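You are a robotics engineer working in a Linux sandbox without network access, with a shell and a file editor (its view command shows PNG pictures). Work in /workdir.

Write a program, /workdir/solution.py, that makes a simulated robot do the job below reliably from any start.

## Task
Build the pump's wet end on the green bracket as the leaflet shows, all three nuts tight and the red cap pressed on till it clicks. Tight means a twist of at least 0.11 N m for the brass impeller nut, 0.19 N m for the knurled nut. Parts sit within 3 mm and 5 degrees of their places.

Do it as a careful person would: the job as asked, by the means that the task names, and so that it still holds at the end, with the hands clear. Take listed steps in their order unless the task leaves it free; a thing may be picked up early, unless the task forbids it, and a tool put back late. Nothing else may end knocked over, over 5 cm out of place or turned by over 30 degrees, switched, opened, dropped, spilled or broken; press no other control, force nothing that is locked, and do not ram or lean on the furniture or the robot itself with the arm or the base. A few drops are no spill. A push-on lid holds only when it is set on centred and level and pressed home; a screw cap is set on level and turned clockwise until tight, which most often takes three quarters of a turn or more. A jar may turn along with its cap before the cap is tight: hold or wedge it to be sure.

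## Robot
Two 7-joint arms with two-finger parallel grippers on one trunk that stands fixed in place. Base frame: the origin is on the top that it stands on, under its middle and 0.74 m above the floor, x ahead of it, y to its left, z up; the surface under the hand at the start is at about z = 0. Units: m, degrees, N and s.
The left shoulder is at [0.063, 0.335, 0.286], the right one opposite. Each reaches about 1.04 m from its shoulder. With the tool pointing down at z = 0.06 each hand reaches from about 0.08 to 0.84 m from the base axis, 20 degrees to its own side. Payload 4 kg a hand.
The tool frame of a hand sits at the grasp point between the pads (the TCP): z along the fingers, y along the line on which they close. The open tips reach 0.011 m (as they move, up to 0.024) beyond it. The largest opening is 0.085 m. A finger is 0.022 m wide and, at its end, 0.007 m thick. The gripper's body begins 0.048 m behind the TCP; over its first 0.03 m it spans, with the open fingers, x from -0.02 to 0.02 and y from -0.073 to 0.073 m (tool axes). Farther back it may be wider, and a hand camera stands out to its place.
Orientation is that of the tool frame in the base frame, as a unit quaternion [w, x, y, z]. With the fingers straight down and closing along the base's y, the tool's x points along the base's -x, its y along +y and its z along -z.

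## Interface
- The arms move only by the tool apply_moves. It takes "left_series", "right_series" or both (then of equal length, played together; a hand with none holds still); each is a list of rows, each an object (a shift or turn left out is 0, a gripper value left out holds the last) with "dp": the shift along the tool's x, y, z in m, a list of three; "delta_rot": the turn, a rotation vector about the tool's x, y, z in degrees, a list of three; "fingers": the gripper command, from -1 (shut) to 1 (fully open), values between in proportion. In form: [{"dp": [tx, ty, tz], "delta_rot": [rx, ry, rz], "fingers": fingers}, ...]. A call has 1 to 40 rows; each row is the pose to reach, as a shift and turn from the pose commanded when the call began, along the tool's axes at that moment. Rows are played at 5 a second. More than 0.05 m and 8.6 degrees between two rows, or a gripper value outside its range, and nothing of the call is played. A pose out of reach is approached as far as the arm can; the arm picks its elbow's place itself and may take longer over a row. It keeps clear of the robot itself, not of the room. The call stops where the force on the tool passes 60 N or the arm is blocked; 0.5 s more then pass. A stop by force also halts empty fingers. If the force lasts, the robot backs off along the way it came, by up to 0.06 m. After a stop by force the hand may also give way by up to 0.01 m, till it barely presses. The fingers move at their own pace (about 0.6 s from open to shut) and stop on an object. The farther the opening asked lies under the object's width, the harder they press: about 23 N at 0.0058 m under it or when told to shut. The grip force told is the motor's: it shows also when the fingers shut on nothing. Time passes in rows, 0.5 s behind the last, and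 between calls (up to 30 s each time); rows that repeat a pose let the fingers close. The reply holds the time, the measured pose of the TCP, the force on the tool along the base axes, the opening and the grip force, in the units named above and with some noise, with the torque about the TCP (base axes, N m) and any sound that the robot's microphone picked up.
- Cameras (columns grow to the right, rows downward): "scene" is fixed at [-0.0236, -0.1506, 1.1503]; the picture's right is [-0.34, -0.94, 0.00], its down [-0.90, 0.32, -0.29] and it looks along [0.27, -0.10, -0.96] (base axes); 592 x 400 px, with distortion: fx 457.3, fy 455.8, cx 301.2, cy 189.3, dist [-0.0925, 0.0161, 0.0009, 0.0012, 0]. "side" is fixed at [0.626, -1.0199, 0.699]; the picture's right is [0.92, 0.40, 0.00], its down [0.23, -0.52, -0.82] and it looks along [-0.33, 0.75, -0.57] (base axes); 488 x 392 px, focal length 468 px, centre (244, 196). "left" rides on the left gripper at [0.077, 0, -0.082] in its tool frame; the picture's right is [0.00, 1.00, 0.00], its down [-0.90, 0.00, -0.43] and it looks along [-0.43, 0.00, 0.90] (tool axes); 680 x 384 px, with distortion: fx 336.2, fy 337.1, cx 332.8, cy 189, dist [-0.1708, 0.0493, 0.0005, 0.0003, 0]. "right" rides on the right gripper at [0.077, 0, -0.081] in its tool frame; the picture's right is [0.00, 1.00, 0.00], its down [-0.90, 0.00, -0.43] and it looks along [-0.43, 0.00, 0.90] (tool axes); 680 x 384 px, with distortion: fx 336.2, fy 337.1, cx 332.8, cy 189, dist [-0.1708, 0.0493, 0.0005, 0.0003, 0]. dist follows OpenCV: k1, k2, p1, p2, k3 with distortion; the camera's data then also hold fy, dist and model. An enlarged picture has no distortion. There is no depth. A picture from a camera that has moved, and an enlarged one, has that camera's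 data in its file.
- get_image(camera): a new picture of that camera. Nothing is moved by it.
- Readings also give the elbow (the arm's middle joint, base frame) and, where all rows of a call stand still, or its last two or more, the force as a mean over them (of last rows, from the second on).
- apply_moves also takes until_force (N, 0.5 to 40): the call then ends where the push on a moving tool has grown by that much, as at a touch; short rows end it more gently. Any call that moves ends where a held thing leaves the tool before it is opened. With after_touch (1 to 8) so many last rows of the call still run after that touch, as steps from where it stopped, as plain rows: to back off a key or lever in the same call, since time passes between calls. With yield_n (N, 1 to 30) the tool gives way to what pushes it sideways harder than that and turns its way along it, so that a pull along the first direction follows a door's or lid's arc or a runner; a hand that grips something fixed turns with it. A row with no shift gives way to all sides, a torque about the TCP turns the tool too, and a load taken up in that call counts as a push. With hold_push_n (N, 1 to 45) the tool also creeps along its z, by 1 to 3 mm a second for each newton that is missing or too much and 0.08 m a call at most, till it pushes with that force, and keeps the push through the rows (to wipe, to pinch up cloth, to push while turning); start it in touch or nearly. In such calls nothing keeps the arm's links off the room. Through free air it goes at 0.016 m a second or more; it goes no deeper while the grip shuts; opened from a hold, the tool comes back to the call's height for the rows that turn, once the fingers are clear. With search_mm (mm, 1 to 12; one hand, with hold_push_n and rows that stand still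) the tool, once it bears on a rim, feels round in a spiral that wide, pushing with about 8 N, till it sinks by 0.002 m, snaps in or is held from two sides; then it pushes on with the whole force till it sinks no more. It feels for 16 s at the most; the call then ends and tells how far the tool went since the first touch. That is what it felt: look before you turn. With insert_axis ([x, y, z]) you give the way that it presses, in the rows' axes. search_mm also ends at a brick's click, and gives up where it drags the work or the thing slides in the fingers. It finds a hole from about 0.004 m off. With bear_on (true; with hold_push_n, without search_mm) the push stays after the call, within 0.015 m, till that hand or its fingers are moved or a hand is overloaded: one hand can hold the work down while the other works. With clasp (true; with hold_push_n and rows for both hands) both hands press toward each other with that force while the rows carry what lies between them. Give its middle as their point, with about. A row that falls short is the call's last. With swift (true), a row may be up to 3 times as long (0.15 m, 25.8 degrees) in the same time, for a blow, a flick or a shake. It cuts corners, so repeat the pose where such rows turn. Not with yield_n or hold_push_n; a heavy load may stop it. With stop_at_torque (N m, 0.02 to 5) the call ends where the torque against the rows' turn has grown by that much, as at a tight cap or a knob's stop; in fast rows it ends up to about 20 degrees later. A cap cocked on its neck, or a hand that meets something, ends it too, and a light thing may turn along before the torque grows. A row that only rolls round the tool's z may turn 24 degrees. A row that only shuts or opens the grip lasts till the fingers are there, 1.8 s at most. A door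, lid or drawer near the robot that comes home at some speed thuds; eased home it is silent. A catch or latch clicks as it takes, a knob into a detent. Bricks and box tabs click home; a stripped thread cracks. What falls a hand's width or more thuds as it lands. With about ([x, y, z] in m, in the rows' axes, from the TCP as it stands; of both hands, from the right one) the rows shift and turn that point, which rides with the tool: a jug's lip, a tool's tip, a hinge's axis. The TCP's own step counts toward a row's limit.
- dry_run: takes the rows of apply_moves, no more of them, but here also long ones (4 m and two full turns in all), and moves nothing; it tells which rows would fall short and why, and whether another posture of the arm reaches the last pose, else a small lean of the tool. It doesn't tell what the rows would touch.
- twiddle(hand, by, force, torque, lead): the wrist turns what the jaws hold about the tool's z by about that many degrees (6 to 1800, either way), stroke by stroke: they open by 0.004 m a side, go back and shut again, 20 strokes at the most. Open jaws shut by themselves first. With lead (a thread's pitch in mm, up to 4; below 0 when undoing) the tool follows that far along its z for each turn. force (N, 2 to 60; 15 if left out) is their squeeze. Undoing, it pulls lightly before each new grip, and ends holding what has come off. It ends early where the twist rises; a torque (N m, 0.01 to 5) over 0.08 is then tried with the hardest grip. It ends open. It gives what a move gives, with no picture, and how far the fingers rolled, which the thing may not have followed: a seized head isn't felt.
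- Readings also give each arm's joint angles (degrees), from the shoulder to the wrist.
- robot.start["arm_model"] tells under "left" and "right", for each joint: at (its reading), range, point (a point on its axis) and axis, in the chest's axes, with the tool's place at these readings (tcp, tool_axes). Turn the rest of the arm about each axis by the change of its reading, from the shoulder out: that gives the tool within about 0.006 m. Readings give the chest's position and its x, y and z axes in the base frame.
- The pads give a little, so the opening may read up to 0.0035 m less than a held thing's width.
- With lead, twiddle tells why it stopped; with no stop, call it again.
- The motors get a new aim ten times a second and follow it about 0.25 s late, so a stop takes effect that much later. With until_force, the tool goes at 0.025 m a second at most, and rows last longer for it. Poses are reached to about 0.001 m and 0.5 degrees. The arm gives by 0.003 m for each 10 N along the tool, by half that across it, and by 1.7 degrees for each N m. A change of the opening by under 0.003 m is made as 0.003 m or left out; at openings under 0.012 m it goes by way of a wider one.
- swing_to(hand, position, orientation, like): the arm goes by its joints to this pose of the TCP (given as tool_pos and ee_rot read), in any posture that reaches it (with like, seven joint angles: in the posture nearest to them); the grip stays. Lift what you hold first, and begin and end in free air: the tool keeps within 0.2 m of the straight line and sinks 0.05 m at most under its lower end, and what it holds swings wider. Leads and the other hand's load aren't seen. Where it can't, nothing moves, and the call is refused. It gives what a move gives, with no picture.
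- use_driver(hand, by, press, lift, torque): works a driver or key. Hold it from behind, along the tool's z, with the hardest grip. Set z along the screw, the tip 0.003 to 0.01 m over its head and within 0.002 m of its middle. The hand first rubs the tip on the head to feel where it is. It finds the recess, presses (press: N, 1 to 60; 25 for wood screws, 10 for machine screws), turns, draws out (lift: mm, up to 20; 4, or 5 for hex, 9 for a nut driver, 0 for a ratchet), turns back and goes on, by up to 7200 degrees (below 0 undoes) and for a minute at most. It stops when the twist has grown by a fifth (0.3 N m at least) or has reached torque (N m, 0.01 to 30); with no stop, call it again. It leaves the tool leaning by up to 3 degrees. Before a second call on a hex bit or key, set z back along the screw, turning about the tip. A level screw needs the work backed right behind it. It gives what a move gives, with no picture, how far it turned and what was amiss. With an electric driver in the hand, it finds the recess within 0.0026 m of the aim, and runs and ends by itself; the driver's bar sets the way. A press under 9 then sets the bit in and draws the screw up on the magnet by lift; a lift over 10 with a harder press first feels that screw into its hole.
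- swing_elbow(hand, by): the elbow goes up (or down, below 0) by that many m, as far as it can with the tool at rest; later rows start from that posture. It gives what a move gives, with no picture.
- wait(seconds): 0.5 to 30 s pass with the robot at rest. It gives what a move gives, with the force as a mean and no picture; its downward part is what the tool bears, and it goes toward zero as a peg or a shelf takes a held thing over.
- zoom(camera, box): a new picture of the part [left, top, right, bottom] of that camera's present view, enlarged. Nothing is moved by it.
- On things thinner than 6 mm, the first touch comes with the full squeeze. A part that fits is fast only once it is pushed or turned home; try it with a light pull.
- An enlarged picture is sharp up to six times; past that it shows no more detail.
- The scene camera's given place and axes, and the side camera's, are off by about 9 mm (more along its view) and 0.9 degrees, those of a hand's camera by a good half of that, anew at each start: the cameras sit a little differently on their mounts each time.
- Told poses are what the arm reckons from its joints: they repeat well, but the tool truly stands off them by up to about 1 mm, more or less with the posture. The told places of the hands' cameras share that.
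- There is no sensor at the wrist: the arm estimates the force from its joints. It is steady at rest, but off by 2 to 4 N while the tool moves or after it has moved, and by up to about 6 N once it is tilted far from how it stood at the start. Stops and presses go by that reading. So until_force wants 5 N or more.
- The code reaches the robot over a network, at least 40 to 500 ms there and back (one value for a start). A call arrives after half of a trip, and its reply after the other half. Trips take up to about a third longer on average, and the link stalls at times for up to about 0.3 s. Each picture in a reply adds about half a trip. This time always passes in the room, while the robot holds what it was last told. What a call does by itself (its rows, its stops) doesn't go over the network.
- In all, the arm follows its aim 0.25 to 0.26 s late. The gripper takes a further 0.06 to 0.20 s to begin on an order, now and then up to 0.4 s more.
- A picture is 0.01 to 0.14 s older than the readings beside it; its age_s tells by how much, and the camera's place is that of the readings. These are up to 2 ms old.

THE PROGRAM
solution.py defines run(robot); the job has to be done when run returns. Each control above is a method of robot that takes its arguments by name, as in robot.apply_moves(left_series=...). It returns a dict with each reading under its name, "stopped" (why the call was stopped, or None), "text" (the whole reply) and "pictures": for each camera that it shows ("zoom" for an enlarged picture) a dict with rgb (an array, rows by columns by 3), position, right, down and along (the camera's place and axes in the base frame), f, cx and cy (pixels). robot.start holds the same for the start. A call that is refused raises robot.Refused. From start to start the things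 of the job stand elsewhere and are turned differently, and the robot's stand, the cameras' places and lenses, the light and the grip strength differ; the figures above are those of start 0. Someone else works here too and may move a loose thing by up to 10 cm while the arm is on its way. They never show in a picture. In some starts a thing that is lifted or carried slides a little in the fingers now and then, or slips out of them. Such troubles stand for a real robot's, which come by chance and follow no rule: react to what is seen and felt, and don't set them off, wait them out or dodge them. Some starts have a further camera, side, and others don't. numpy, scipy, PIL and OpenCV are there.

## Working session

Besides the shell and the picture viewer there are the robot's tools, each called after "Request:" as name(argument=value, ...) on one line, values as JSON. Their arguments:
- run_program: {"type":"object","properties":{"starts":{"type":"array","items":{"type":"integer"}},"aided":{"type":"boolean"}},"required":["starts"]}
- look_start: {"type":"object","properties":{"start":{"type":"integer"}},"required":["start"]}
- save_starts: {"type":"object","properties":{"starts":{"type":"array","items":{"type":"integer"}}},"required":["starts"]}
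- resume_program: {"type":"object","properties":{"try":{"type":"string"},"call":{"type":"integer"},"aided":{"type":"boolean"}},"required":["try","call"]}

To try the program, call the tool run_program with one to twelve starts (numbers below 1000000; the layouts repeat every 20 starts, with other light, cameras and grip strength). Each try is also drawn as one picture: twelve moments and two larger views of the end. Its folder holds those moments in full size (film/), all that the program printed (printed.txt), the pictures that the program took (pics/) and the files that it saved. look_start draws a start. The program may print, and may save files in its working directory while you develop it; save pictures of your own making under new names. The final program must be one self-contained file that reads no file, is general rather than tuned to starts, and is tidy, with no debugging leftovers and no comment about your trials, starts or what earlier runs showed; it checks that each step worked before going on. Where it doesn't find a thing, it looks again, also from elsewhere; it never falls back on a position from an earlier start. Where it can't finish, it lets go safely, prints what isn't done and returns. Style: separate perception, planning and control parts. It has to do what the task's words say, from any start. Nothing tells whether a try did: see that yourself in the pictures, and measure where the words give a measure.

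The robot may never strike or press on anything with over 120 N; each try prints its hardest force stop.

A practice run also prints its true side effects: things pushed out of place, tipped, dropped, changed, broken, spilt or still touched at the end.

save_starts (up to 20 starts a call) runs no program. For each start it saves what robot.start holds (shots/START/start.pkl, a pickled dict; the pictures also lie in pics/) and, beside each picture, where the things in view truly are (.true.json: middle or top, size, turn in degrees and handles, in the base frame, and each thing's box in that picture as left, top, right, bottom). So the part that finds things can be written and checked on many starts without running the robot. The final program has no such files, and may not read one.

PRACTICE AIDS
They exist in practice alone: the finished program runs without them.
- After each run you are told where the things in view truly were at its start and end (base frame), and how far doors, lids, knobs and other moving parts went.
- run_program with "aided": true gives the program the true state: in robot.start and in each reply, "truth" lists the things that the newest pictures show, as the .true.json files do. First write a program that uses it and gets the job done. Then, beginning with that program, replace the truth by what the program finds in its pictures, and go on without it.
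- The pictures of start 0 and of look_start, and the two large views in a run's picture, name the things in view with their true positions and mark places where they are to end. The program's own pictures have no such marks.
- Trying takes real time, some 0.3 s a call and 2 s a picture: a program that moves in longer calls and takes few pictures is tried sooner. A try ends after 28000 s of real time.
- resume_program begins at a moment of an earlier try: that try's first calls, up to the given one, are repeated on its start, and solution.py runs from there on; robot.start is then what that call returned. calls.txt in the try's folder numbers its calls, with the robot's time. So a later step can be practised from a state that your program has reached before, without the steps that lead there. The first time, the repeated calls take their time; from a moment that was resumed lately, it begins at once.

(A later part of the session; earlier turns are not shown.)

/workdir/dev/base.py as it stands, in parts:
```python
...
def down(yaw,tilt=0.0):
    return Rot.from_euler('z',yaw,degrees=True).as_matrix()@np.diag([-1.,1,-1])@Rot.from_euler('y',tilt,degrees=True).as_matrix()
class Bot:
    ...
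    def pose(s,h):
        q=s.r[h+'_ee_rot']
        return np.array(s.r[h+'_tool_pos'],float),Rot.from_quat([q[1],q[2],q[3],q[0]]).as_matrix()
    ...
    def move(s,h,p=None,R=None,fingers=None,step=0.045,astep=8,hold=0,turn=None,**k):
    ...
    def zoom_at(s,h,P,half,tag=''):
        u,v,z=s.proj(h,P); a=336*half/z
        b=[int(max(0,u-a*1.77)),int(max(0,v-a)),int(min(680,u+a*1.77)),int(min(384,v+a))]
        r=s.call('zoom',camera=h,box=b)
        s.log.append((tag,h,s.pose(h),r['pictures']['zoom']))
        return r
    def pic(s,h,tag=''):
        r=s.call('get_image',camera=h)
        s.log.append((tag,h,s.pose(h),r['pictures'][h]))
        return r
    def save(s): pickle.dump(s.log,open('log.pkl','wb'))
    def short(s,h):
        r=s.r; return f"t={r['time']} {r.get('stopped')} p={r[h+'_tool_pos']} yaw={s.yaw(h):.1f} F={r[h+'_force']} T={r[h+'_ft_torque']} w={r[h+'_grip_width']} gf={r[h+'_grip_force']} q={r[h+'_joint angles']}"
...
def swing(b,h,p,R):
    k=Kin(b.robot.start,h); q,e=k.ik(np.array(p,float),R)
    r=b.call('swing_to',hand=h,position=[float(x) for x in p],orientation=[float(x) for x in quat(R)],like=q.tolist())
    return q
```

```bash
cd /workdir && cat > dev/cam.py <<'EOF'
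import numpy as np, cv2, pickle
from scipy.spatial.transform import Rotation as Rot
from scipy.optimize import least_squares
class V:
    def __init__(s,pic,tag=''):
        s.rgb=pic['rgb']; s.tag=tag; s.p0=np.array(pic['position'],float)
        M=np.array([pic['right'],pic['down'],pic['along']],float).T; u,_,vt=np.linalg.svd(M); s.R0=u@vt
        s.f=pic['f']; s.fy=pic.get('fy',s.f); s.c=np.array([pic['cx'],pic['cy']]); s.dist=np.array(pic.get('dist',np.zeros(5)),float)
        s.set(np.zeros(6))
    def set(s,c):
        s.p=s.p0+s.R0@c[:3]; s.R=s.R0@Rot.from_rotvec(c[3:6]).as_matrix()
    def proj(s,P):
        q=(np.asarray(P,float)-s.p)@s.R; x=q[...,0]/q[...,2]; y=q[...,1]/q[...,2]; k1,k2,p1,p2,_=s.dist
        r2=x*x+y*y; d=1+k1*r2+k2*r2*r2
        return np.stack([s.f*(x*d+2*p1*x*y+p2*(r2+2*x*x))+s.c[0]+OFF,s.fy*(y*d+p1*(r2+2*y*y)+2*p2*x*y)+s.c[1]+OFF],-1)
    def ray(s,uv):
        K=np.array([[s.f,0,s.c[0]+OFF],[0,s.fy,s.c[1]+OFF],[0,0,1]])
        n=cv2.undistortPointsIter(np.asarray(uv,float).reshape(-1,1,2),K,s.dist,None,None,(3,30,1e-9)).reshape(-1,2)
        return np.c_[n,np.ones(len(n))]@s.R.T
    def hit(s,uv,z):
        d=s.ray(uv); return s.p+d*((z-s.p[2])/d[:,2])[:,None]
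    def ortho(s,c,half,res,z):
        g=np.arange(-half,half,res); X,Y=np.meshgrid(c[0]+g,c[1]+g)
        uv=s.proj(np.stack([X,Y,np.full_like(X,z)],-1)).astype(np.float32)
        return cv2.remap(s.rgb,uv[...,0],uv[...,1],cv2.INTER_CUBIC)
OFF=-0.5
EOF
cat > dev/cal1.py <<'EOF'
import sys; sys.path.insert(0,'dev')
import cam; from cam import *
L=pickle.load(open('runs/004_start14/log.pkl','rb'))
for x in L[:6]:
    p,R=x[2]; v=V(x[3]); print(x[0],(R.T@(v.p0-p)).round(4),(R.T@v.R0).round(3).ravel(),v.f,v.c,v.rgb.shape)
# pixel-centre convention: compare zoom with full picture
for i in (0,3,6,9):
    a,b=V(L[i][3]),V(L[i+1][3])
    for off in (0,-0.5):
        cam.OFF=off
        A=cv2.cvtColor(a.ortho([0.27,0.05],0.07,0.0005,0.02),7).astype('f4'); B=cv2.cvtColor(b.ortho([0.27,0.05],0.07,0.0005,0.02),7).astype('f4')
        W=np.eye(2,3,dtype='f4'); cc,W=cv2.findTransformECC(A,cv2.GaussianBlur(B,(0,0),1),W,cv2.MOTION_TRANSLATION)
        print(i,off,cc,W[:,2]*0.5,'mm')
I=[cv2.resize(x[3]['rgb'][:,:,::-1],(680,384))[:,140:540] for x in L if x[0]=='tip']
cv2.imwrite('tmp/a.png',np.vstack([np.hstack(I[i:i+4]) for i in (0,4,8)]))
EOF
python3 dev/cal1.py
```

```text
full [ 0.0761  0.0006 -0.0817] [ 0.001 -0.903 -0.43   1.     0.002 -0.001  0.002 -0.43   0.903] 336.2 [332.8 189. ] (384, 680, 3)
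mid [ 0.0761  0.0006 -0.0818] [ 0.002 -0.903 -0.43   1.     0.002 -0.001  0.002 -0.43   0.903] 566.1 [340.7 193.5] (385, 680, 3)
tip [ 0.0761  0.0006 -0.0818] [ 0.002 -0.903 -0.43   1.     0.002 -0.001  0.002 -0.43   0.903] 2067.7 [338.7 -30.6] (385, 680, 3)
full [ 0.0762  0.0001 -0.0818] [ 0.002 -0.903 -0.429  1.     0.002  0.001 -0.    -0.429  0.903] 336.2 [332.8 189. ] (384, 680, 3)
mid [ 0.0761 -0.     -0.0818] [ 0.002 -0.903 -0.429  1.     0.002  0.001  0.    -0.429  0.903] 541.9 [343.7 192.6] (385, 680, 3)
tip [ 0.0761 -0.     -0.0818] [ 0.002 -0.903 -0.429  1.     0.002  0.001 -0.    -0.429  0.903] 2074.1 [ 351.3 -178.5] (385, 680, 3)
0 0 0.9915799768115566 [0.24281307 0.279887  ] mm
0 -0.5 0.9943549980907007 [0.04988543 0.0925385 ] mm
3 0 0.9888052721865299 [0.10427035 0.16972391] mm
3 -0.5 0.9920423755789113 [-0.07502175  0.00131748] mm
6 0 0.8736093396612751 [0.2849781 0.8904414] mm
6 -0.5 0.867861867175376 [0.29693604 0.6230539 ] mm
9 0 0.9806638826350578 [-0.22936386 -0.02891782] mm
9 -0.5 0.9776714681984213 [-0.05787563 -0.23911218] mm
```

View /workdir/tmp/a.png

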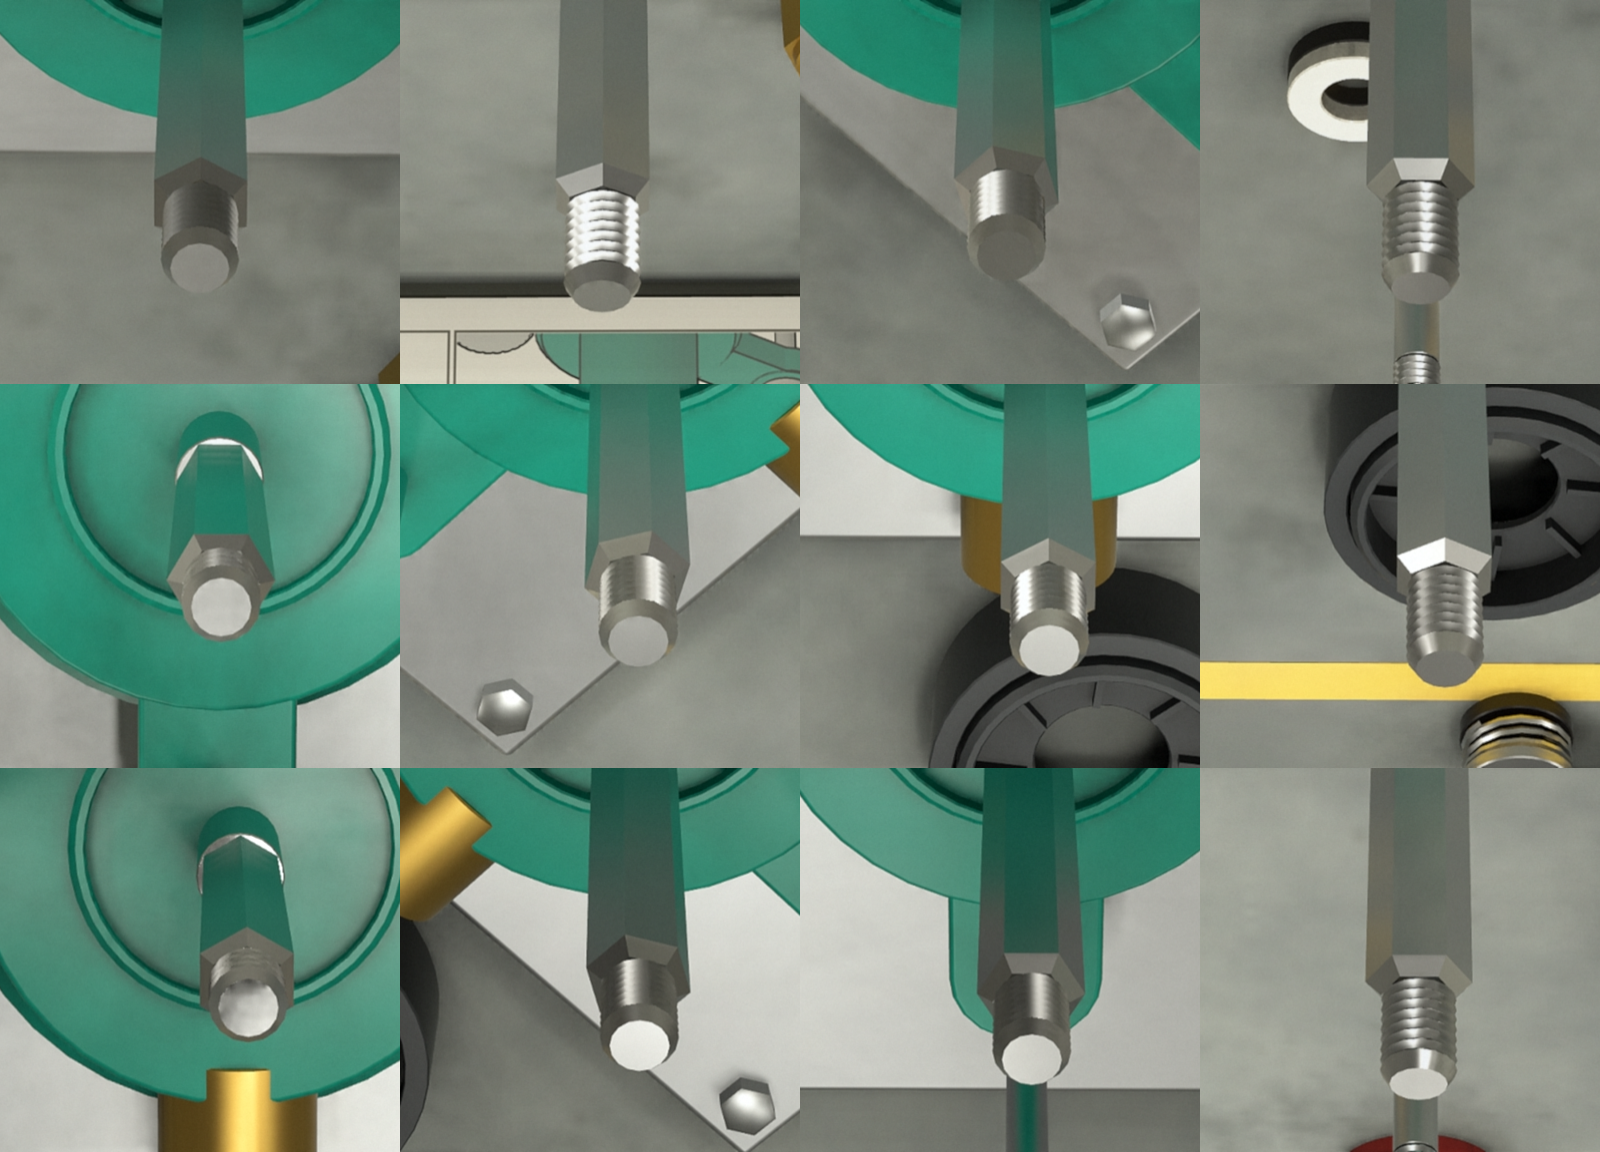

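```bash
cd /workdir && cat > dev/cal2.py <<'EOF'
import sys; sys.path.insert(0,'dev')
import cam; from cam import *
L=pickle.load(open('runs/004_start14/log.pkl','rb'))
Vs=[V(x[3],x[0]) for x in L if x[0]=='mid']
C=np.array([0.27,0.052]); half=0.22; res=0.0005
def prep(v):
    o=cv2.cvtColor(v.ortho(C,half,res,0.0),7).astype('f4')
    m=(v.ortho(C,half,res,0.0).max(-1)>0)
    return o,cv2.erode(m.astype('u1'),np.ones((9,9)))>0
c=np.zeros(7)
for it in range(3):
    for v in Vs: v.set(c)
    O=[prep(v) for v in Vs]
    H=[cv2.GaussianBlur(o,(0,0),1.5)-cv2.GaussianBlur(o,(0,0),10) for o,m in O]
    obs=[]
    r=28; S=[30,6,4][it]
    for i in range(len(Vs)):
        for j in range(i+1,len(Vs)):
            for y in range(60,820,40):
                for x in range(60,820,40):
                    if not O[i][1][y-r:y+r,x-r:x+r].all() or not O[j][1][y-r-S:y+r+S,x-r-S:x+r+S].all(): continue
                    t=H[i][y-r:y+r,x-r:x+r]
                    if abs(t).max()>22: continue
                    m=cv2.matchTemplate(H[j][y-r-S:y+r+S,x-r-S:x+r+S],t,cv2.TM_CCOEFF_NORMED)
                    a,b=np.unravel_index(m.argmax(),m.shape)
                    if m.max()<0.8 or min(a,b)==0 or max(a,b)==2*S: continue
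                    dy=a-S+0.5*(m[a-1,b]-m[a+1,b])/(m[a-1,b]-2*m[a,b]+m[a+1,b]); dx=b-S+0.5*(m[a,b-1]-m[a,b+1])/(m[a,b-1]-2*m[a,b]+m[a,b+1])
                    P=np.r_[C-half+res*np.array([x-.5,y-.5]),0]; Q=P+[dx*res,dy*res,0]
                    obs.append((i,j,*Vs[i].proj(P),*Vs[j].proj(Q)))
    obs=np.array(obs)
    def f(c):
        A=np.zeros((len(obs),3));B=A.copy()
        for i,v in enumerate(Vs):
            v.set(c); k=obs[:,0]==i
            if k.any(): A[k]=v.hit(obs[k,2:4],c[6])
            k=obs[:,1]==i
            if k.any(): B[k]=v.hit(obs[k,4:6],c[6])
        return (A-B)[:,:2].ravel()*1000
    s=least_squares(f,c,loss='soft_l1',f_scale=0.3,x_scale=0.001); c=s.x
    print(len(obs),c[:3]*1000,np.degrees(c[3:6]),c[6]*1000,np.median(abs(s.fun)),np.percentile(abs(s.fun),90))
np.save('tmp/c14.npy',c)
EOF
python3 dev/cal2.py
```

```text
841 [-1.90615685  1.05166057  5.14022171] [ 0.78283039 -0.17060436 -0.3870205 ] 1.4087913845525717 0.20165444797294596 0.6618803596007183
948 [-1.83955784  1.01732551  0.78635684] [ 0.77447794 -0.18570711 -0.37923085] 0.22934951453875907 0.1839045963799163 0.4863900954459946
1034 [-1.90686404  0.99115455  1.9916816 ] [ 0.76470478 -0.17107264 -0.37980866] 0.6269468604479046 0.18011664813785688 0.5238689991264311
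```

```bash
cd /workdir && cat > dev/cal3.py <<'EOF'
import sys; sys.path.insert(0,'dev')
import cam; from cam import *
L=pickle.load(open('runs/004_start14/log.pkl','rb'))
T=[V(x[3],x[0]) for x in L if x[0]=='tip']; M=[V(x[3],x[0]) for x in L if x[0]=='mid']
c=np.load('tmp/c14.npy')
pk={0:(339,267),1:(342,296),2:(346,250),3:(360,288),4:(361,222),5:(378,256),6:(389,265),7:(384,285),8:(387,240),9:(379,277),10:(371,291),11:(358,315)}
def f(x):
    r=[]
    for i,uv in pk.items():
        T[i].set(np.r_[x[3:6],c[3:6]]); r.append(T[i].proj(x[:3])-np.array(uv)*[1,385/384])
    return np.ravel(r)
s=least_squares(f,np.r_[0.27,0.05,0.13,c[:3]],x_scale=0.001); print(s.x*1000,s.fun.round(1))
cc=np.r_[s.x[3:6],c[3:6]]; np.save('tmp/c14b.npy',cc)
for v in T+M: v.set(cc)
tip=s.x[:3]
# side elevation: project onto the vertical plane through the axis that faces the camera
def elev(v,c,z0,z1,half,res):
    d=v.p[:2]-c[:2]; d/=np.linalg.norm(d); u=np.array([-d[1],d[0],0])
    a=np.arange(-half,half,res); z=np.arange(z1,z0,-res); A,Z=np.meshgrid(a,z)
    uv=v.proj(np.r_[c[:2],0]+A[...,None]*u+Z[...,None]*[0,0,1]).astype('f4')
    return cv2.remap(v.rgb,uv[...,0],uv[...,1],cv2.INTER_CUBIC)
o=[M[i].ortho(tip,0.1,0.00025,z)[:,:,::-1].copy() for i,z in ((4,0.03),(8,0.006))]
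for im in o:
    for k in range(0,800,40):
        cv2.line(im,(k,396),(k,404),(0,0,255),1); cv2.line(im,(396,k),(404,k),(0,0,255),1)
cv2.imwrite('tmp/a.png',np.hstack(o))
EOF
python3 dev/cal3.py
```

```text
[270.94112815  49.84604074 141.34441125  -1.92621401   1.37714312
 -23.58896725] [-0.1 -0.4  0.5 -1.6  0.5  3.6 -2.3 -0.5 -0.9 -0.2  1.3  0.9  0.6  2.1
  0.9 -0.2  1.8 -2.3 -0.2  0.8  0.4 -1.9 -2.7 -0.4]
```

View /workdir/tmp/a.png

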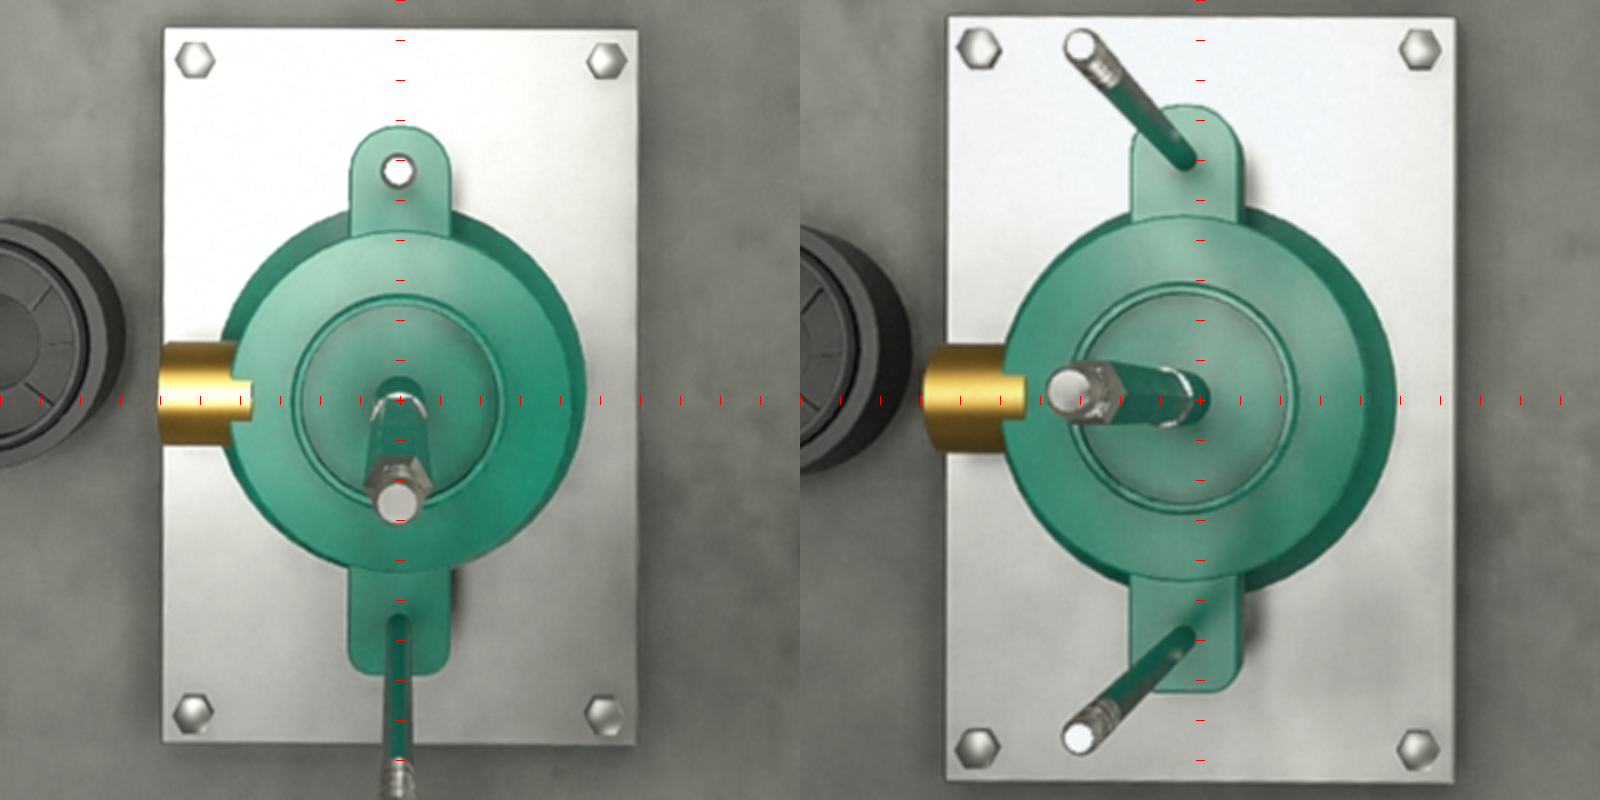

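```bash
cd /workdir && cat > dev/p3.py <<'EOF'
def run(robot):
    b=Bot(robot)
    q=swing(b,'right',[0.3,-0.4,0.35],down(170))
    C=np.array([0.27,0.05,0.07])
    q=swing(b,'left',[0.3,0.15,0.33],down(60))
    h='left'
    for yaw,tilt,dist,ox,oy in [(0,0,.25,0,.06),(0,0,.25,0,-.06),(0,0,.36,0,0),(0,-25,.26,0,0),(45,0,.25,0,0),(90,0,.25,0.05,0),(90,0,.25,-0.03,0.05),(135,-25,.26,0,0),(180,0,.25,0,0.06),(180,0,.25,0,-0.06),(180,15,.26,0,0),(225,0,.25,0,0),(270,0,.25,0.04,0),(270,0,.35,0,0)]:
        R=down(yaw,tilt); al=R@np.array([-.431,0,.902])
        p=C-al*dist-R@np.array([0.077+ox,oy,-0.082])
        b.move(h,p,R,hold=4)
        b.zoom_at(h,C,0.085,'mid')
        b.zoom_at(h,[C[0],C[1],0.125],0.02,'tip')
        if yaw in(45,135,225):
            b.zoom_at(h,[C[0],C[1]+0.056,0.125],0.02,'stud')
            b.zoom_at(h,[C[0],C[1],0.03],0.04,'seat')
    parts={'ceramic':[0.281,0.182,0.005],'impeller':[0.401,0.173,0.011],'brass':[0.383,0.092,0.008],'knurled':[0.324,-0.098,0.009],'diffuser':[0.17,0.039,0.013],'spring':[0.079,0.031,0.008],'chamber':[0.022,0.179,0.014],'cap':[0.272,-0.207,0.008],'cover':[0.353,-0.342,0.027]}
    half={'ceramic':.018,'impeller':.028,'brass':.018,'knurled':.018,'diffuser':.037,'spring':.018,'chamber':.037,'cap':.028,'cover':.06}
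    for name,views in [('ceramic',[(180,0),(90,-25)]),('impeller',[(0,-25),(90,0)]),('brass',[(90,0),(90,-25)]),('knurled',[(90,-25),(180,0)]),('diffuser',[(180,-10),(90,-25)]),('spring',[(180,-10),(150,-30)]),('chamber',[(180,-25),(200,-15)]),('cap',[(180,-25),(90,0)]),('cover',[(90,0),(120,-25)])]:
        for yaw,tilt in views:
            R=down(yaw,tilt); al=R@np.array([-.431,0,.902]); P=np.array(parts[name])
            p=P-al*0.28-R@np.array([0.077,0,-0.082])
            if name=='cover' and yaw==90: swing(b,'right',[-0.05,-0.7,0.35],down(80))
            p0,R0=b.pose(h); b.move(h,[p0[0],p0[1],0.22]); b.move(h,[p[0],p[1],0.22],R); b.move(h,p,R,hold=4); print(name,b.short(h))
            b.zoom_at(h,P,half[name],name)
    b.save()
EOF
cat dev/base.py dev/p3.py > solution.py
```

```text
(no output)
```

Request:
run_program(starts=[14])

```text
start 14: the program ran to its end; ended at 181 s after 123 calls; force stops 0; side effects: none; picture: runs/005_start14/film.png
truly, at the start (base frame, m): ceramic seal ring middle [0.281, 0.182, 0.005], turned -96.0 degrees; spring seal middle [0.079, 0.031, 0.008], turned 43.0 degrees; steel seal chamber middle [0.022, 0.179, 0.014], turned 23.0 degrees; impeller middle [0.225, 0.403, 0.011], turned -152.0 degrees; impeller middle [0.198, 0.231, 0.011], turned -27.0 degrees; impeller middle [0.401, 0.173, 0.011], turned -70.0 degrees; diffuser ring middle [0.131, -0.069, 0.013], turned -117.0 degrees; diffuser ring middle [0.17, 0.039, 0.013], turned -97.0 degrees; inlet cover middle [0.353, -0.342, 0.027], turned 105.0 degrees; brass impeller nut middle [0.383, 0.092, 0.008], turned -8.0 degrees; knurled nut middle [0.275, -0.342, 0.009], turned 159.0 degrees; knurled nut middle [0.324, -0.098, 0.009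], turned 112.0 degrees; red dust cap middle [0.272, -0.207, 0.008], turned -152.0 degrees; leaflet middle [0.572, 0.058, 0.133], turned -89.0 degrees
truly, at the end (base frame, m): ceramic seal ring middle [0.281, 0.182, 0.005], turned -96.0 degrees; spring seal middle [0.079, 0.031, 0.008], turned 43.0 degrees; steel seal chamber middle [0.022, 0.179, 0.014], turned 23.0 degrees; impeller middle [0.225, 0.403, 0.011], turned -152.0 degrees; impeller middle [0.198, 0.231, 0.011], turned -27.0 degrees; impeller middle [0.401, 0.173, 0.011], turned -70.0 degrees; diffuser ring middle [0.131, -0.069, 0.013], turned -117.0 degrees; diffuser ring middle [0.17, 0.039, 0.013], turned -97.0 degrees; inlet cover middle [0.353, -0.342, 0.027], turned 105.0 degrees; brass impeller nut middle [0.383, 0.092, 0.008], turned -8.0 degrees; knurled nut middle [0.275, -0.342, 0.009], turned 159.0 degrees; knurled nut middle [0.324, -0.098, 0.009], turned 112.0 degrees; red dust cap middle [0.272, -0.207, 0.008], turned -152.0 degrees; shaft seal carton middle [0.59, -0.47, 0.045], turned -97.0 degrees
13.3, 147.2]
impeller t=91.0 None p=[0.4009, 0.1294, 0.1815] yaw=89.8 F=[-0.7, 0.0, 0.5] T=[0.19, -0.13, -0.05] w=0.0852 gf=0.1 q=[-105.5, -38.1, -106.2, 105.4, -39.6, 68.0, 102.6]
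brass t=96.8 None p=[0.3829, 0.0472, 0.1785] yaw=90.3 F=[0.3, -0.2, 0.6] T=[0.03, 0.15, 0.1] w=0.0852 gf=0.1 q=[-98.0, -42.1, -107.3, 99.8, -42.8, 71.1, 91.5]
brass t=101.6 None p=[0.3823, -0.02, 0.1444] yaw=89.9 F=[0.6, 0.4, -0.3] T=[-0.02, 0.14, -0.14] w=0.0852 gf=0.0 q=[-96.7, -62.9, -109.4, 71.2, -34.3, 91.1, 69.6]
knurled t=108.5 None p=[0.3331, -0.1764, 0.2139] yaw=89.9 F=[0.4, 0.8, -0.1] T=[-0.2, 0.16, 0.01] w=0.0852 gf=0.0 q=[-114.5, -64.4, -175.4, 20.6, 8.1, 117.3, 29.7]
knurled t=114.8 None p=[0.3681, -0.0983, 0.1794] yaw=-179.9 F=[0.1, -0.1, -1.0] T=[-0.15, -0.01, -0.3] w=0.0852 gf=0.0 q=[-103.8, -42.1, -135.0, 79.2, -29.9, 71.1, -29.0]
diffuser t=119.9 None p=[0.243, 0.0396, 0.1736] yaw=-180.0 F=[-0.1, 1.6, 0.9] T=[-0.2, -0.18, -0.05] w=0.0852 gf=0.1 q=[-97.9, -25.0, -133.0, 110.6, -26.8, 63.3, -21.9]
diffuser t=126.5 None p=[0.1707, -0.0724, 0.1498] yaw=89.9 F=[0.0, 0.4, -0.2] T=[-0.08, 0.01, -0.05] w=0.0852 gf=0.0 q=[-87.3, -44.5, -149.6, 80.5, -10.7, 82.9, 28.1]
spring t=133.3 None p=[0.1516, 0.0306, 0.1687] yaw=179.9 F=[-0.4, 0.3, -0.2] T=[0.0, -0.04, -0.15] w=0.0852 gf=0.0 q=[-76.8, -22.6, -124.2, 118.2, -30.5, 59.7, -30.1]
spring t=138.5 None p=[0.1859, -0.0316, 0.1338] yaw=150.0 F=[-0.2, -1.6, 1.3] T=[0.03, -0.11, -0.31] w=0.0852 gf=0.1 q=[-100.0, -45.9, -140.1, 89.6, -33.4, 87.0, 0.0]
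chamber t=144.1 None p=[0.1343, 0.179, 0.1502] yaw=179.7 F=[-0.4, 0.9, 1.1] T=[0.02, -0.04, -0.21] w=0.0852 gf=0.1 q=[-100.9, -19.7, -121.7, 134.6, -27.3, 63.0, 0.3]
chamber t=150.6 None p=[0.1034, 0.208, 0.1681] yaw=-159.9 F=[-0.6, -0.3, 1.4] T=[0.16, -0.21, -0.12] w=0.0852 gf=0.1 q=[-79.3, 11.5, -121.8, 145.0, -4.9, 48.1, -60.3]
cap t=159.6 None p=[0.3837, -0.2079, 0.1458] yaw=180.0 F=[-0.3, 0.0, -0.4] T=[0.08, -0.06, -0.27] w=0.0852 gf=0.1 q=[-128.8, -68.9, -161.1, 23.6, -35.3, 106.9, -46.1]
cap t=166.4 None p=[0.2718, -0.2508, 0.1783] yaw=90.2 F=[-0.1, -0.6, -0.5] T=[0.08, -0.08, -0.2] w=0.0852 gf=0.1 q=[-99.0, -51.1, -146.8, 55.5, -25.7, 79.6, 36.2]
cover t=176.2 None p=[0.3131, -0.3182, 0.2179] yaw=90.2 F=[-0.7, -0.2, -0.6] T=[0.02, -0.06, -0.2] w=0.0852 gf=0.1 q=[-113.0, -69.9, -153.1, 1.1, -26.6, 108.8, 23.3]
cover t=180.5 None p=[0.3129, -0.3184, 0.219] yaw=90.6 F=[-1.3, 0.1, -0.5] T=[0.07, -0.3, -0.05] w=0.0852 gf=0.0 q=[-112.9, -69.7, -153.0, 1.6, -26.6, 108.6, 23.0]
```

```bash
cd /workdir && python3 -c "
import cv2,pickle,numpy as np
L=pickle.load(open('runs/005_start14/log.pkl','rb'))
I=[cv2.resize(x[3]['rgb'][:,:,::-1],(680,384))[:,120:560] for x in L if x[0] in('ceramic','impeller','brass','spring','chamber','diffuser')]
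cv2.imwrite('tmp/a.png',np.vstack([np.hstack(I[i:i+4]) for i in (0,4,8)]))
"
```

```text
(no output)
```

View /workdir/tmp/a.png

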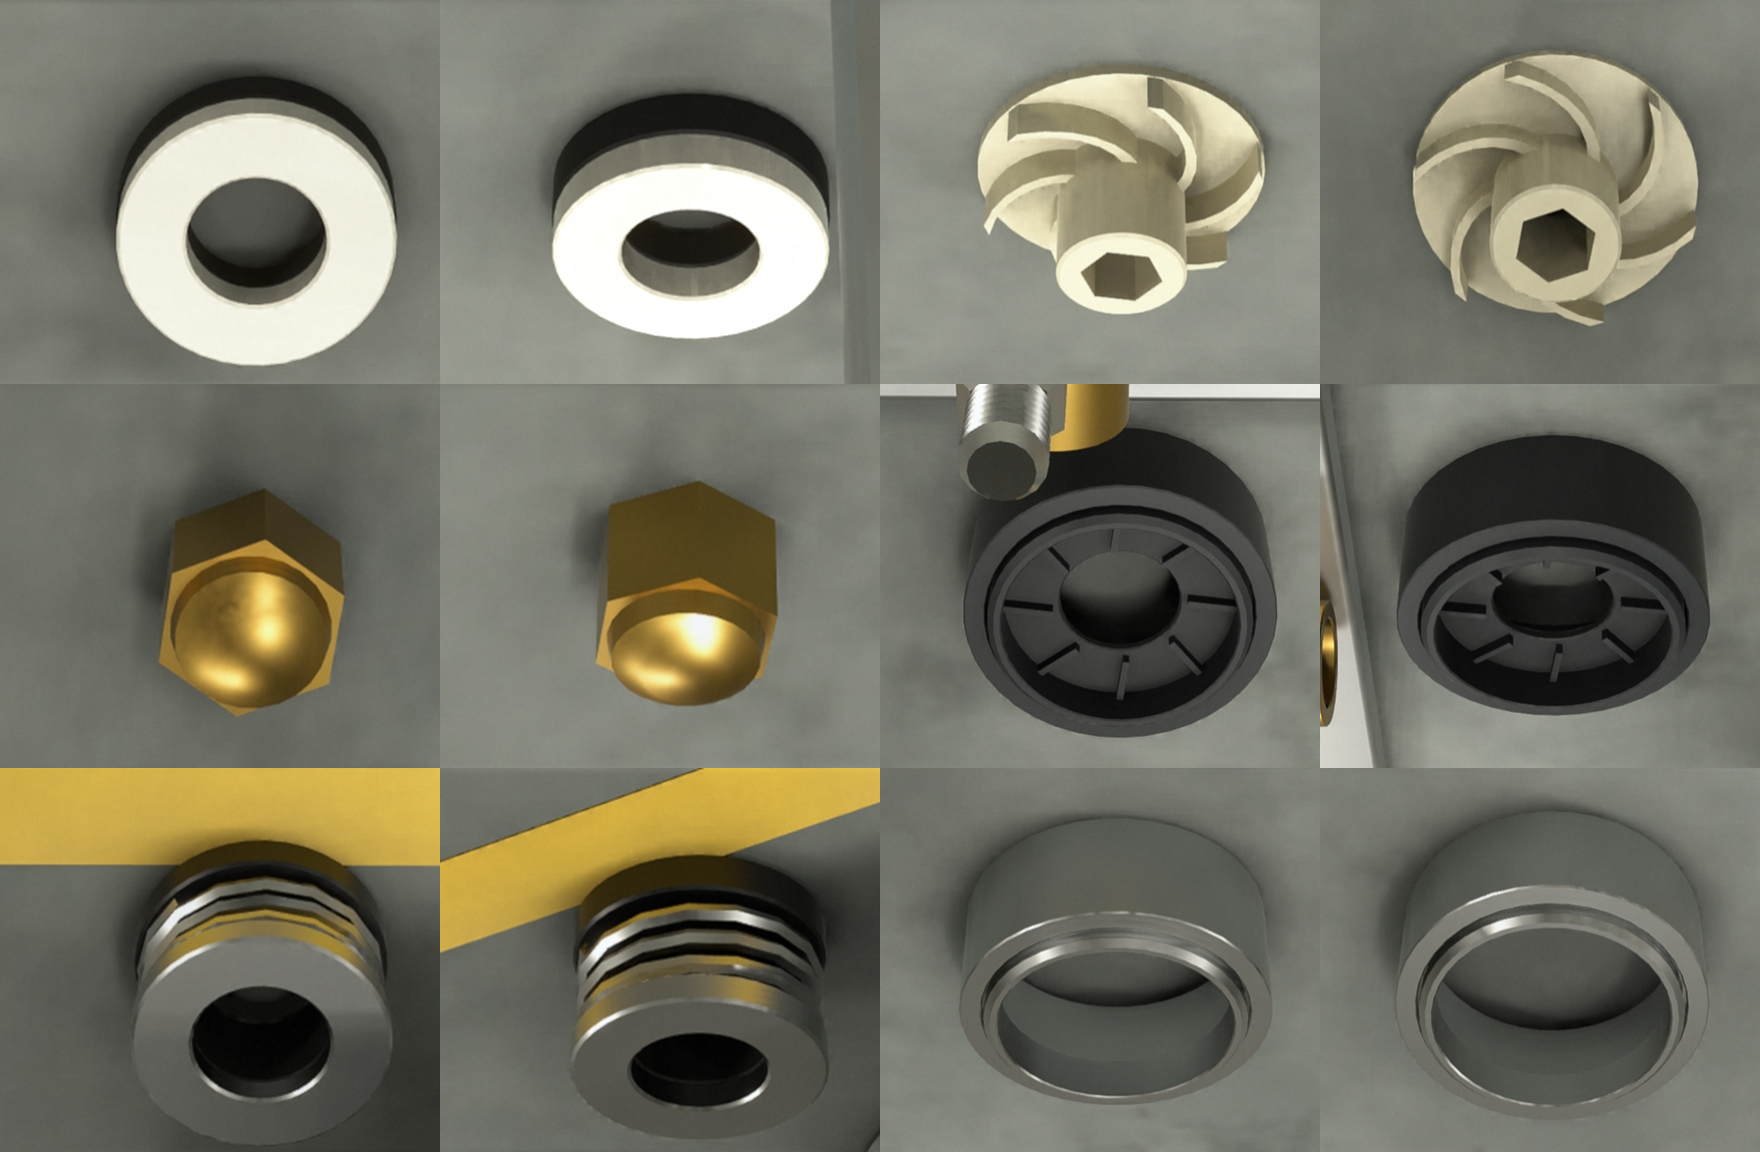

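```bash
cd /workdir && sed -e 's/004_start14/005_start14/' -e 's#tmp/c14.npy#tmp/c14c.npy#' -e 's/^c=np.zeros(7)/c=np.load("tmp\/c14.npy")/' -e 's/S=\[30,6,4\]/S=[10,5,4]/' dev/cal2.py > dev/cal2b.py && python3 dev/cal2b.py
cat > dev/edge.py <<'EOF'
import sys; sys.path.insert(0,'/workdir/dev')
from cam import *
def prep(v,sig=1.0):
    v.img=cv2.GaussianBlur(np.sqrt(v.rgb.astype('f4')+4)*16,(0,0),sig)
def samp(v,uv):
    uv=uv.astype('f4'); sh=uv.shape[:-1]; uv=uv.reshape(-1,sh[-1],2)
    return cv2.remap(v.img,uv[...,0],uv[...,1],cv2.INTER_LINEAR,borderMode=cv2.BORDER_REPLICATE).reshape(*sh,3)
def circ(r,z,n=72,c=(0,0)):
    a=np.arange(n)*2*np.pi/n
    return np.c_[c[0]+r*np.cos(a),c[1]+r*np.sin(a),np.full(n,z)],np.c_[-np.sin(a),np.cos(a),np.zeros(n)]
def normals(v,P,T):
    uv=v.proj(P); t=v.proj(P+T*1e-4)-uv; t/=np.linalg.norm(t,axis=-1,keepdims=True)+1e-12
    return uv,np.stack([-t[...,1],t[...,0]],-1),t
def strength(v,P,T):
    uv,n,t=normals(v,P,T)
    gn=np.linalg.norm(samp(v,uv+n*.7)-samp(v,uv-n*.7),axis=-1); gt=np.linalg.norm(samp(v,uv+t*.7)-samp(v,uv-t*.7),axis=-1)
    return np.maximum(0,gn-2*gt-1)/(gn+6)
def hough(vs,c,rs,zs):
    H=np.zeros((len(zs),len(rs))); a=np.arange(90)*2*np.pi/90
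    U=np.c_[np.cos(a),np.sin(a),0*a]; T=np.c_[-np.sin(a),np.cos(a),0*a]
    for i,z in enumerate(zs):
        P=np.r_[c[:2],z]+rs[:,None,None]*U
        for v in vs: H[i]+=strength(v,P,np.broadcast_to(T,P.shape)).mean(1)/len(vs)
    return H
def peaks(H,rs,zs,k=10):
    from scipy.ndimage import maximum_filter
    m=(H==maximum_filter(H,7)); I=np.argwhere(m); I=I[np.argsort(-H[m])][:k]
    return [(round(rs[j]*1000,2),round(zs[i]*1000,2),round(H[i,j],2)) for i,j in I]
EOF
cat > dev/cal4.py <<'EOF'
from edge import *
from scipy.optimize import minimize
np.set_printoptions(legacy='1.25',suppress=True,precision=3)
L=pickle.load(open('runs/005_start14/log.pkl','rb'))
c=np.load('tmp/c14c.npy')
def get(tag):
    vs=[V(x[3],x[0]) for x in L if x[0]==tag]
    for v in vs: v.set(c); prep(v)
    return vs
def fit(vs,c0,r,z,span=0.003,st=0.00025):
    g=np.arange(-span,span,st); best=(-1,)
    P,T=circ(r,z,48)
    for dz in (-.001,-.0005,0,.0005,.001):
        G=np.stack(np.meshgrid(c0[0]+g,c0[1]+g,[dz]),-1).reshape(-1,1,3)
        s=sum(strength(v,G+P,np.broadcast_to(T,(G+P).shape)).mean(1) for v in vs)/len(vs)
        if s.max()>best[0]: best=(s.max(),G[s.argmax(),0])
    f=lambda x:-np.mean([strength(v,*circ(x[2]/1e3,x[3]/1e3,90,x[:2]/1e3)).mean() for v in vs])
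    x0=np.r_[best[1][:2],r,z+best[1][2]]*1e3
    s=minimize(f,x0,method='Nelder-Mead',options=dict(initial_simplex=x0+np.r_[np.zeros((1,4)),np.eye(4)*.2]))
    return s.x/1e3,-s.fun
if __name__=='__main__':
    vs=get('tip')
    for z in (0.129,0.131,0.133,0.135,.137): 
        x,s=fit(vs,[0.271,0.05],0.003,z,0.0015); print(x*1e3,s)
    rs=np.arange(0.02,0.05,0.0002); zs=np.arange(0.0,0.04,0.0003)
    print(peaks(hough(get('mid'),x,rs,zs),rs,zs))
    print(peaks(hough(get('seat'),x,rs,zs),rs,zs))
EOF
PYTHONPATH=dev python3 dev/cal4.py
```

```text
1401 [-1.63698717  0.89169453 -2.06918118] [ 0.75403484 -0.2484659  -0.2037541 ] -0.3583164138780742 0.20782445855269116 0.5927461819564052
1525 [-1.61813855  0.96139807 -2.09277261] [ 0.76198271 -0.24857407 -0.20357542] -0.3696800973447617 0.19701412855558514 0.5378685815423084
1498 [-1.60407917  0.97859398 -2.11299947] [ 0.7642007  -0.25058201 -0.20334248] -0.3743590220844888 0.19540221765235177 0.5149354915409098Traceback (most recent call last):
  File "/workdir/dev/cal4.py", line 1, in <module>
    from edge import *
  File "/workdir/dev/edge.py", line 2, in <module>
    from cam import *
  File "/workdir/dev/cam.py", line 1, in <module>
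    import numpy as np, cv2, pickle
ModuleNotFoundError: No module named 'cv2'
```

```bash
cd /workdir && echo $PYTHONPATH; python3 dev/cal4.py
```

```text
[269.515  49.987   3.111 129.516] 0.0950939878821373
[270.744  49.121   3.084 134.088] 0.17838890850543976
[270.762  49.1     3.064 134.022] 0.17674295604228973
[270.892  50.044   2.978 135.709] 0.37183064222335815
[270.897  50.046   2.981 135.715] 0.371765673160553
[(39.2, 33.3, 0.51), (23.8, 34.5, 0.46), (24.8, 31.8, 0.44), (46.4, 12.0, 0.41), (34.0, 12.6, 0.14), (38.6, 2.7, 0.11), (44.8, 33.6, 0.1), (26.6, 17.1, 0.1), (45.4, 39.9, 0.09), (37.4, 6.3, 0.09)]
[(39.4, 33.6, 0.51), (23.0, 35.7, 0.47), (25.2, 33.6, 0.44), (23.0, 32.7, 0.43), (24.8, 31.5, 0.4), (24.0, 36.3, 0.39), (46.0, 14.4, 0.26), (40.4, 27.3, 0.17), (43.2, 25.8, 0.15), (37.6, 23.4, 0.15)]
```

```bash
cd /workdir && cat > dev/cal5.py <<'EOF'
from cal4 import *
C=np.array([0.2709,0.05005])
vs=get('stud')+get('mid')
for sgn in (1,-1):
    vv=vs if sgn==1 else get('mid')
    b=max([fit(vv,C+[0,sgn*0.053],0.0022,z,0.003) for z in (0.126,0.128,0.13,0.132,0.134,0.136,0.138)],key=lambda t:t[1]); print('stud',b[0]*1e3,b[0][:2]*1e3-C*1e3,b[1])
rs=np.arange(0.002,0.008,0.00005); zs=np.arange(0.04,0.14,0.0001)
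print('shaft',peaks(hough(get('tip'),C,rs,zs),rs,zs,8))
parts={'ceramic':([0.281,0.182],.0062,.009,.0135),'impeller':([0.401,0.173],.0095,.022,.023),'brass':([0.383,0.092],.0075,.012,.01),'knurled':([0.324,-0.098],.0115,.017,.013),'diffuser':([0.17,0.039],.03,.022,.031),'spring':([0.079,0.031],.0062,.016,.013),'chamber':([0.022,0.179],.03,.024,.031),'cap':([0.272,-0.207],.02,.015,.022)}
for n,(c0,r,z,rm) in parts.items():
    vs=get(n); x,s=fit(vs,c0,r,z); print(n,x*1e3,round(s,2))
    rs=np.arange(0.004,rm,0.0001); zs=np.arange(-0.002,0.03,0.0002)
    print('   ',peaks(hough(vs,x,rs,zs),rs,zs,9))
vs=get('mid')
# plate edges
for name,ax,sg in (('x+',0,1),('x-',0,-1),('y+',1,1),('y-',1,-1)):
    best=(-1,)
    for z in np.arange(0,0.012,0.0005):
        for d in np.arange(0.055,0.095,0.0002):
            t=np.linspace(-.05,.05,30); P=np.zeros((30,3)); P[:,ax]=sg*d; P[:,1-ax]=t; P[:,2]=z; T=np.zeros((30,3)); T[:,1-ax]=1
            a=np.radians(0.2); R=Rot.from_euler('z',a).as_matrix()
            s=np.mean([strength(v,P@R.T+np.r_[C,0],T@R.T).mean() for v in vs[::2]])
            if s>best[0]: best=(s,d,z)
    print(name,best)
EOF
python3 dev/cal5.py
```

```text
stud [271.017 102.151   1.933 129.264] [ 0.117 52.101] 0.43592289090156555
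stud [270.923  -1.989   1.811 129.561] [  0.023 -52.039] 0.4867551922798157
shaft [(3.0, 135.7, 0.37), (3.95, 134.0, 0.24), (3.95, 125.1, 0.15), (5.15, 123.0, 0.12), (5.95, 58.7, 0.09), (2.35, 125.5, 0.09), (2.7, 124.5, 0.08), (4.0, 131.7, 0.08)]
ceramic [282.222 181.833   6.549   8.326] 0.82
    [(6.5, 8.4, 0.8), (13.0, 8.4, 0.77), (13.0, 4.8, 0.41), (13.2, -0.2, 0.39), (6.4, 5.0, 0.37), (5.4, 7.2, 0.22), (10.1, 1.4, 0.21), (7.7, 3.6, 0.18), (4.5, 6.6, 0.18)]
impeller [402.616 173.171   9.458  21.15 ] 0.66
    [(9.4, 21.2, 0.65), (21.9, 1.6, 0.59), (5.3, 21.8, 0.42), (8.2, 19.8, 0.21), (21.0, -1.2, 0.19), (6.2, 24.0, 0.17), (6.8, 18.6, 0.16), (7.2, 23.2, 0.15), (5.2, 24.6, 0.14)]
brass [383.893  91.824   7.49   11.779] 0.42
    [(7.0, 14.2, 0.54), (7.5, 11.8, 0.41), (8.6, 12.8, 0.21), (4.1, 11.6, 0.2), (5.2, 9.8, 0.18), (9.1, 0.8, 0.12), (8.0, -0.6, 0.12), (8.6, 8.6, 0.12), (4.6, 16.2, 0.12)]
knurled [324.599 -97.844  11.536  16.737] 0.29
    [(11.6, 16.8, 0.28), (12.6, 15.6, 0.24), (12.6, 5.2, 0.15), (11.9, 0.0, 0.09), (12.3, 0.6, 0.09), (11.9, 3.0, 0.08), (11.4, 13.6, 0.08), (11.4, -1.6, 0.08), (10.5, -1.4, 0.08)]
diffuser [170.628  38.632  29.981  21.353] 0.68
    [(30.0, 21.4, 0.67), (22.6, 24.2, 0.64), (26.0, 21.6, 0.59), (11.7, 15.4, 0.53), (24.5, 22.4, 0.53), (25.7, 24.2, 0.42), (22.5, 15.8, 0.4), (21.4, 17.0, 0.35), (24.0, 24.8, 0.33)]
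spring [80.492 30.434  6.332 16.538] 0.75
    [(6.3, 16.6, 0.72), (12.0, 16.6, 0.36), (12.0, 4.6, 0.29), (11.4, 4.2, 0.29), (11.7, 0.4, 0.29), (10.7, 5.4, 0.27), (10.8, 11.0, 0.26), (11.5, 5.8, 0.24), (10.9, 8.2, 0.23)]
chamber [ 22.466 179.565  30.052  22.986] 0.42
    [(22.6, 26.0, 0.59), (26.1, 23.4, 0.48), (25.0, 24.8, 0.42), (30.1, 23.0, 0.42), (24.5, 24.2, 0.42), (23.8, 27.6, 0.33), (28.6, 21.2, 0.27), (29.2, 22.0, 0.25), (26.9, 25.2, 0.23)]
cap [ 273.5   -206.567   20.099   14.372] 0.51
    [(20.1, 14.4, 0.51), (19.3, 15.4, 0.4), (20.3, 12.8, 0.32), (21.3, 1.8, 0.22), (20.3, 0.6, 0.21), (21.0, 0.6, 0.2), (19.1, 13.4, 0.2), (20.0, -1.8, 0.18), (18.2, 10.8, 0.11)]
x+ (0.7301072, 0.059399999999999974, 0.0085)
x- (0.69002235, 0.058999999999999976, 0.0085)
y+ (0.7105175, 0.0891999999999998, 0.0095)
y- (0.6754942, 0.08939999999999979, 0.009000000000000001)
```

```bash
cd /workdir && python3 -c "
import pickle,cv2,numpy as np
ims=[]
for s,c in [(10,'side'),(19,'side'),(19,'scene'),(9,'side'),(5,'side'),(13,'side'),(10,'left'),(19,'left'),(14,'side')]:
    d=pickle.load(open(f'shots/{s}/start.pkl','rb'))
    im=cv2.resize(d['pictures'][c]['rgb'],(560,400))[:,:,::-1].copy()
    cv2.putText(im,str(s),(5,25),0,1,(0,255,255),2); ims.append(im)
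cv2.imwrite('tmp/a.png',np.vstack([np.hstack(ims[i:i+3]) for i in (0,3,6)]))
"
```

```text
(no output)
```

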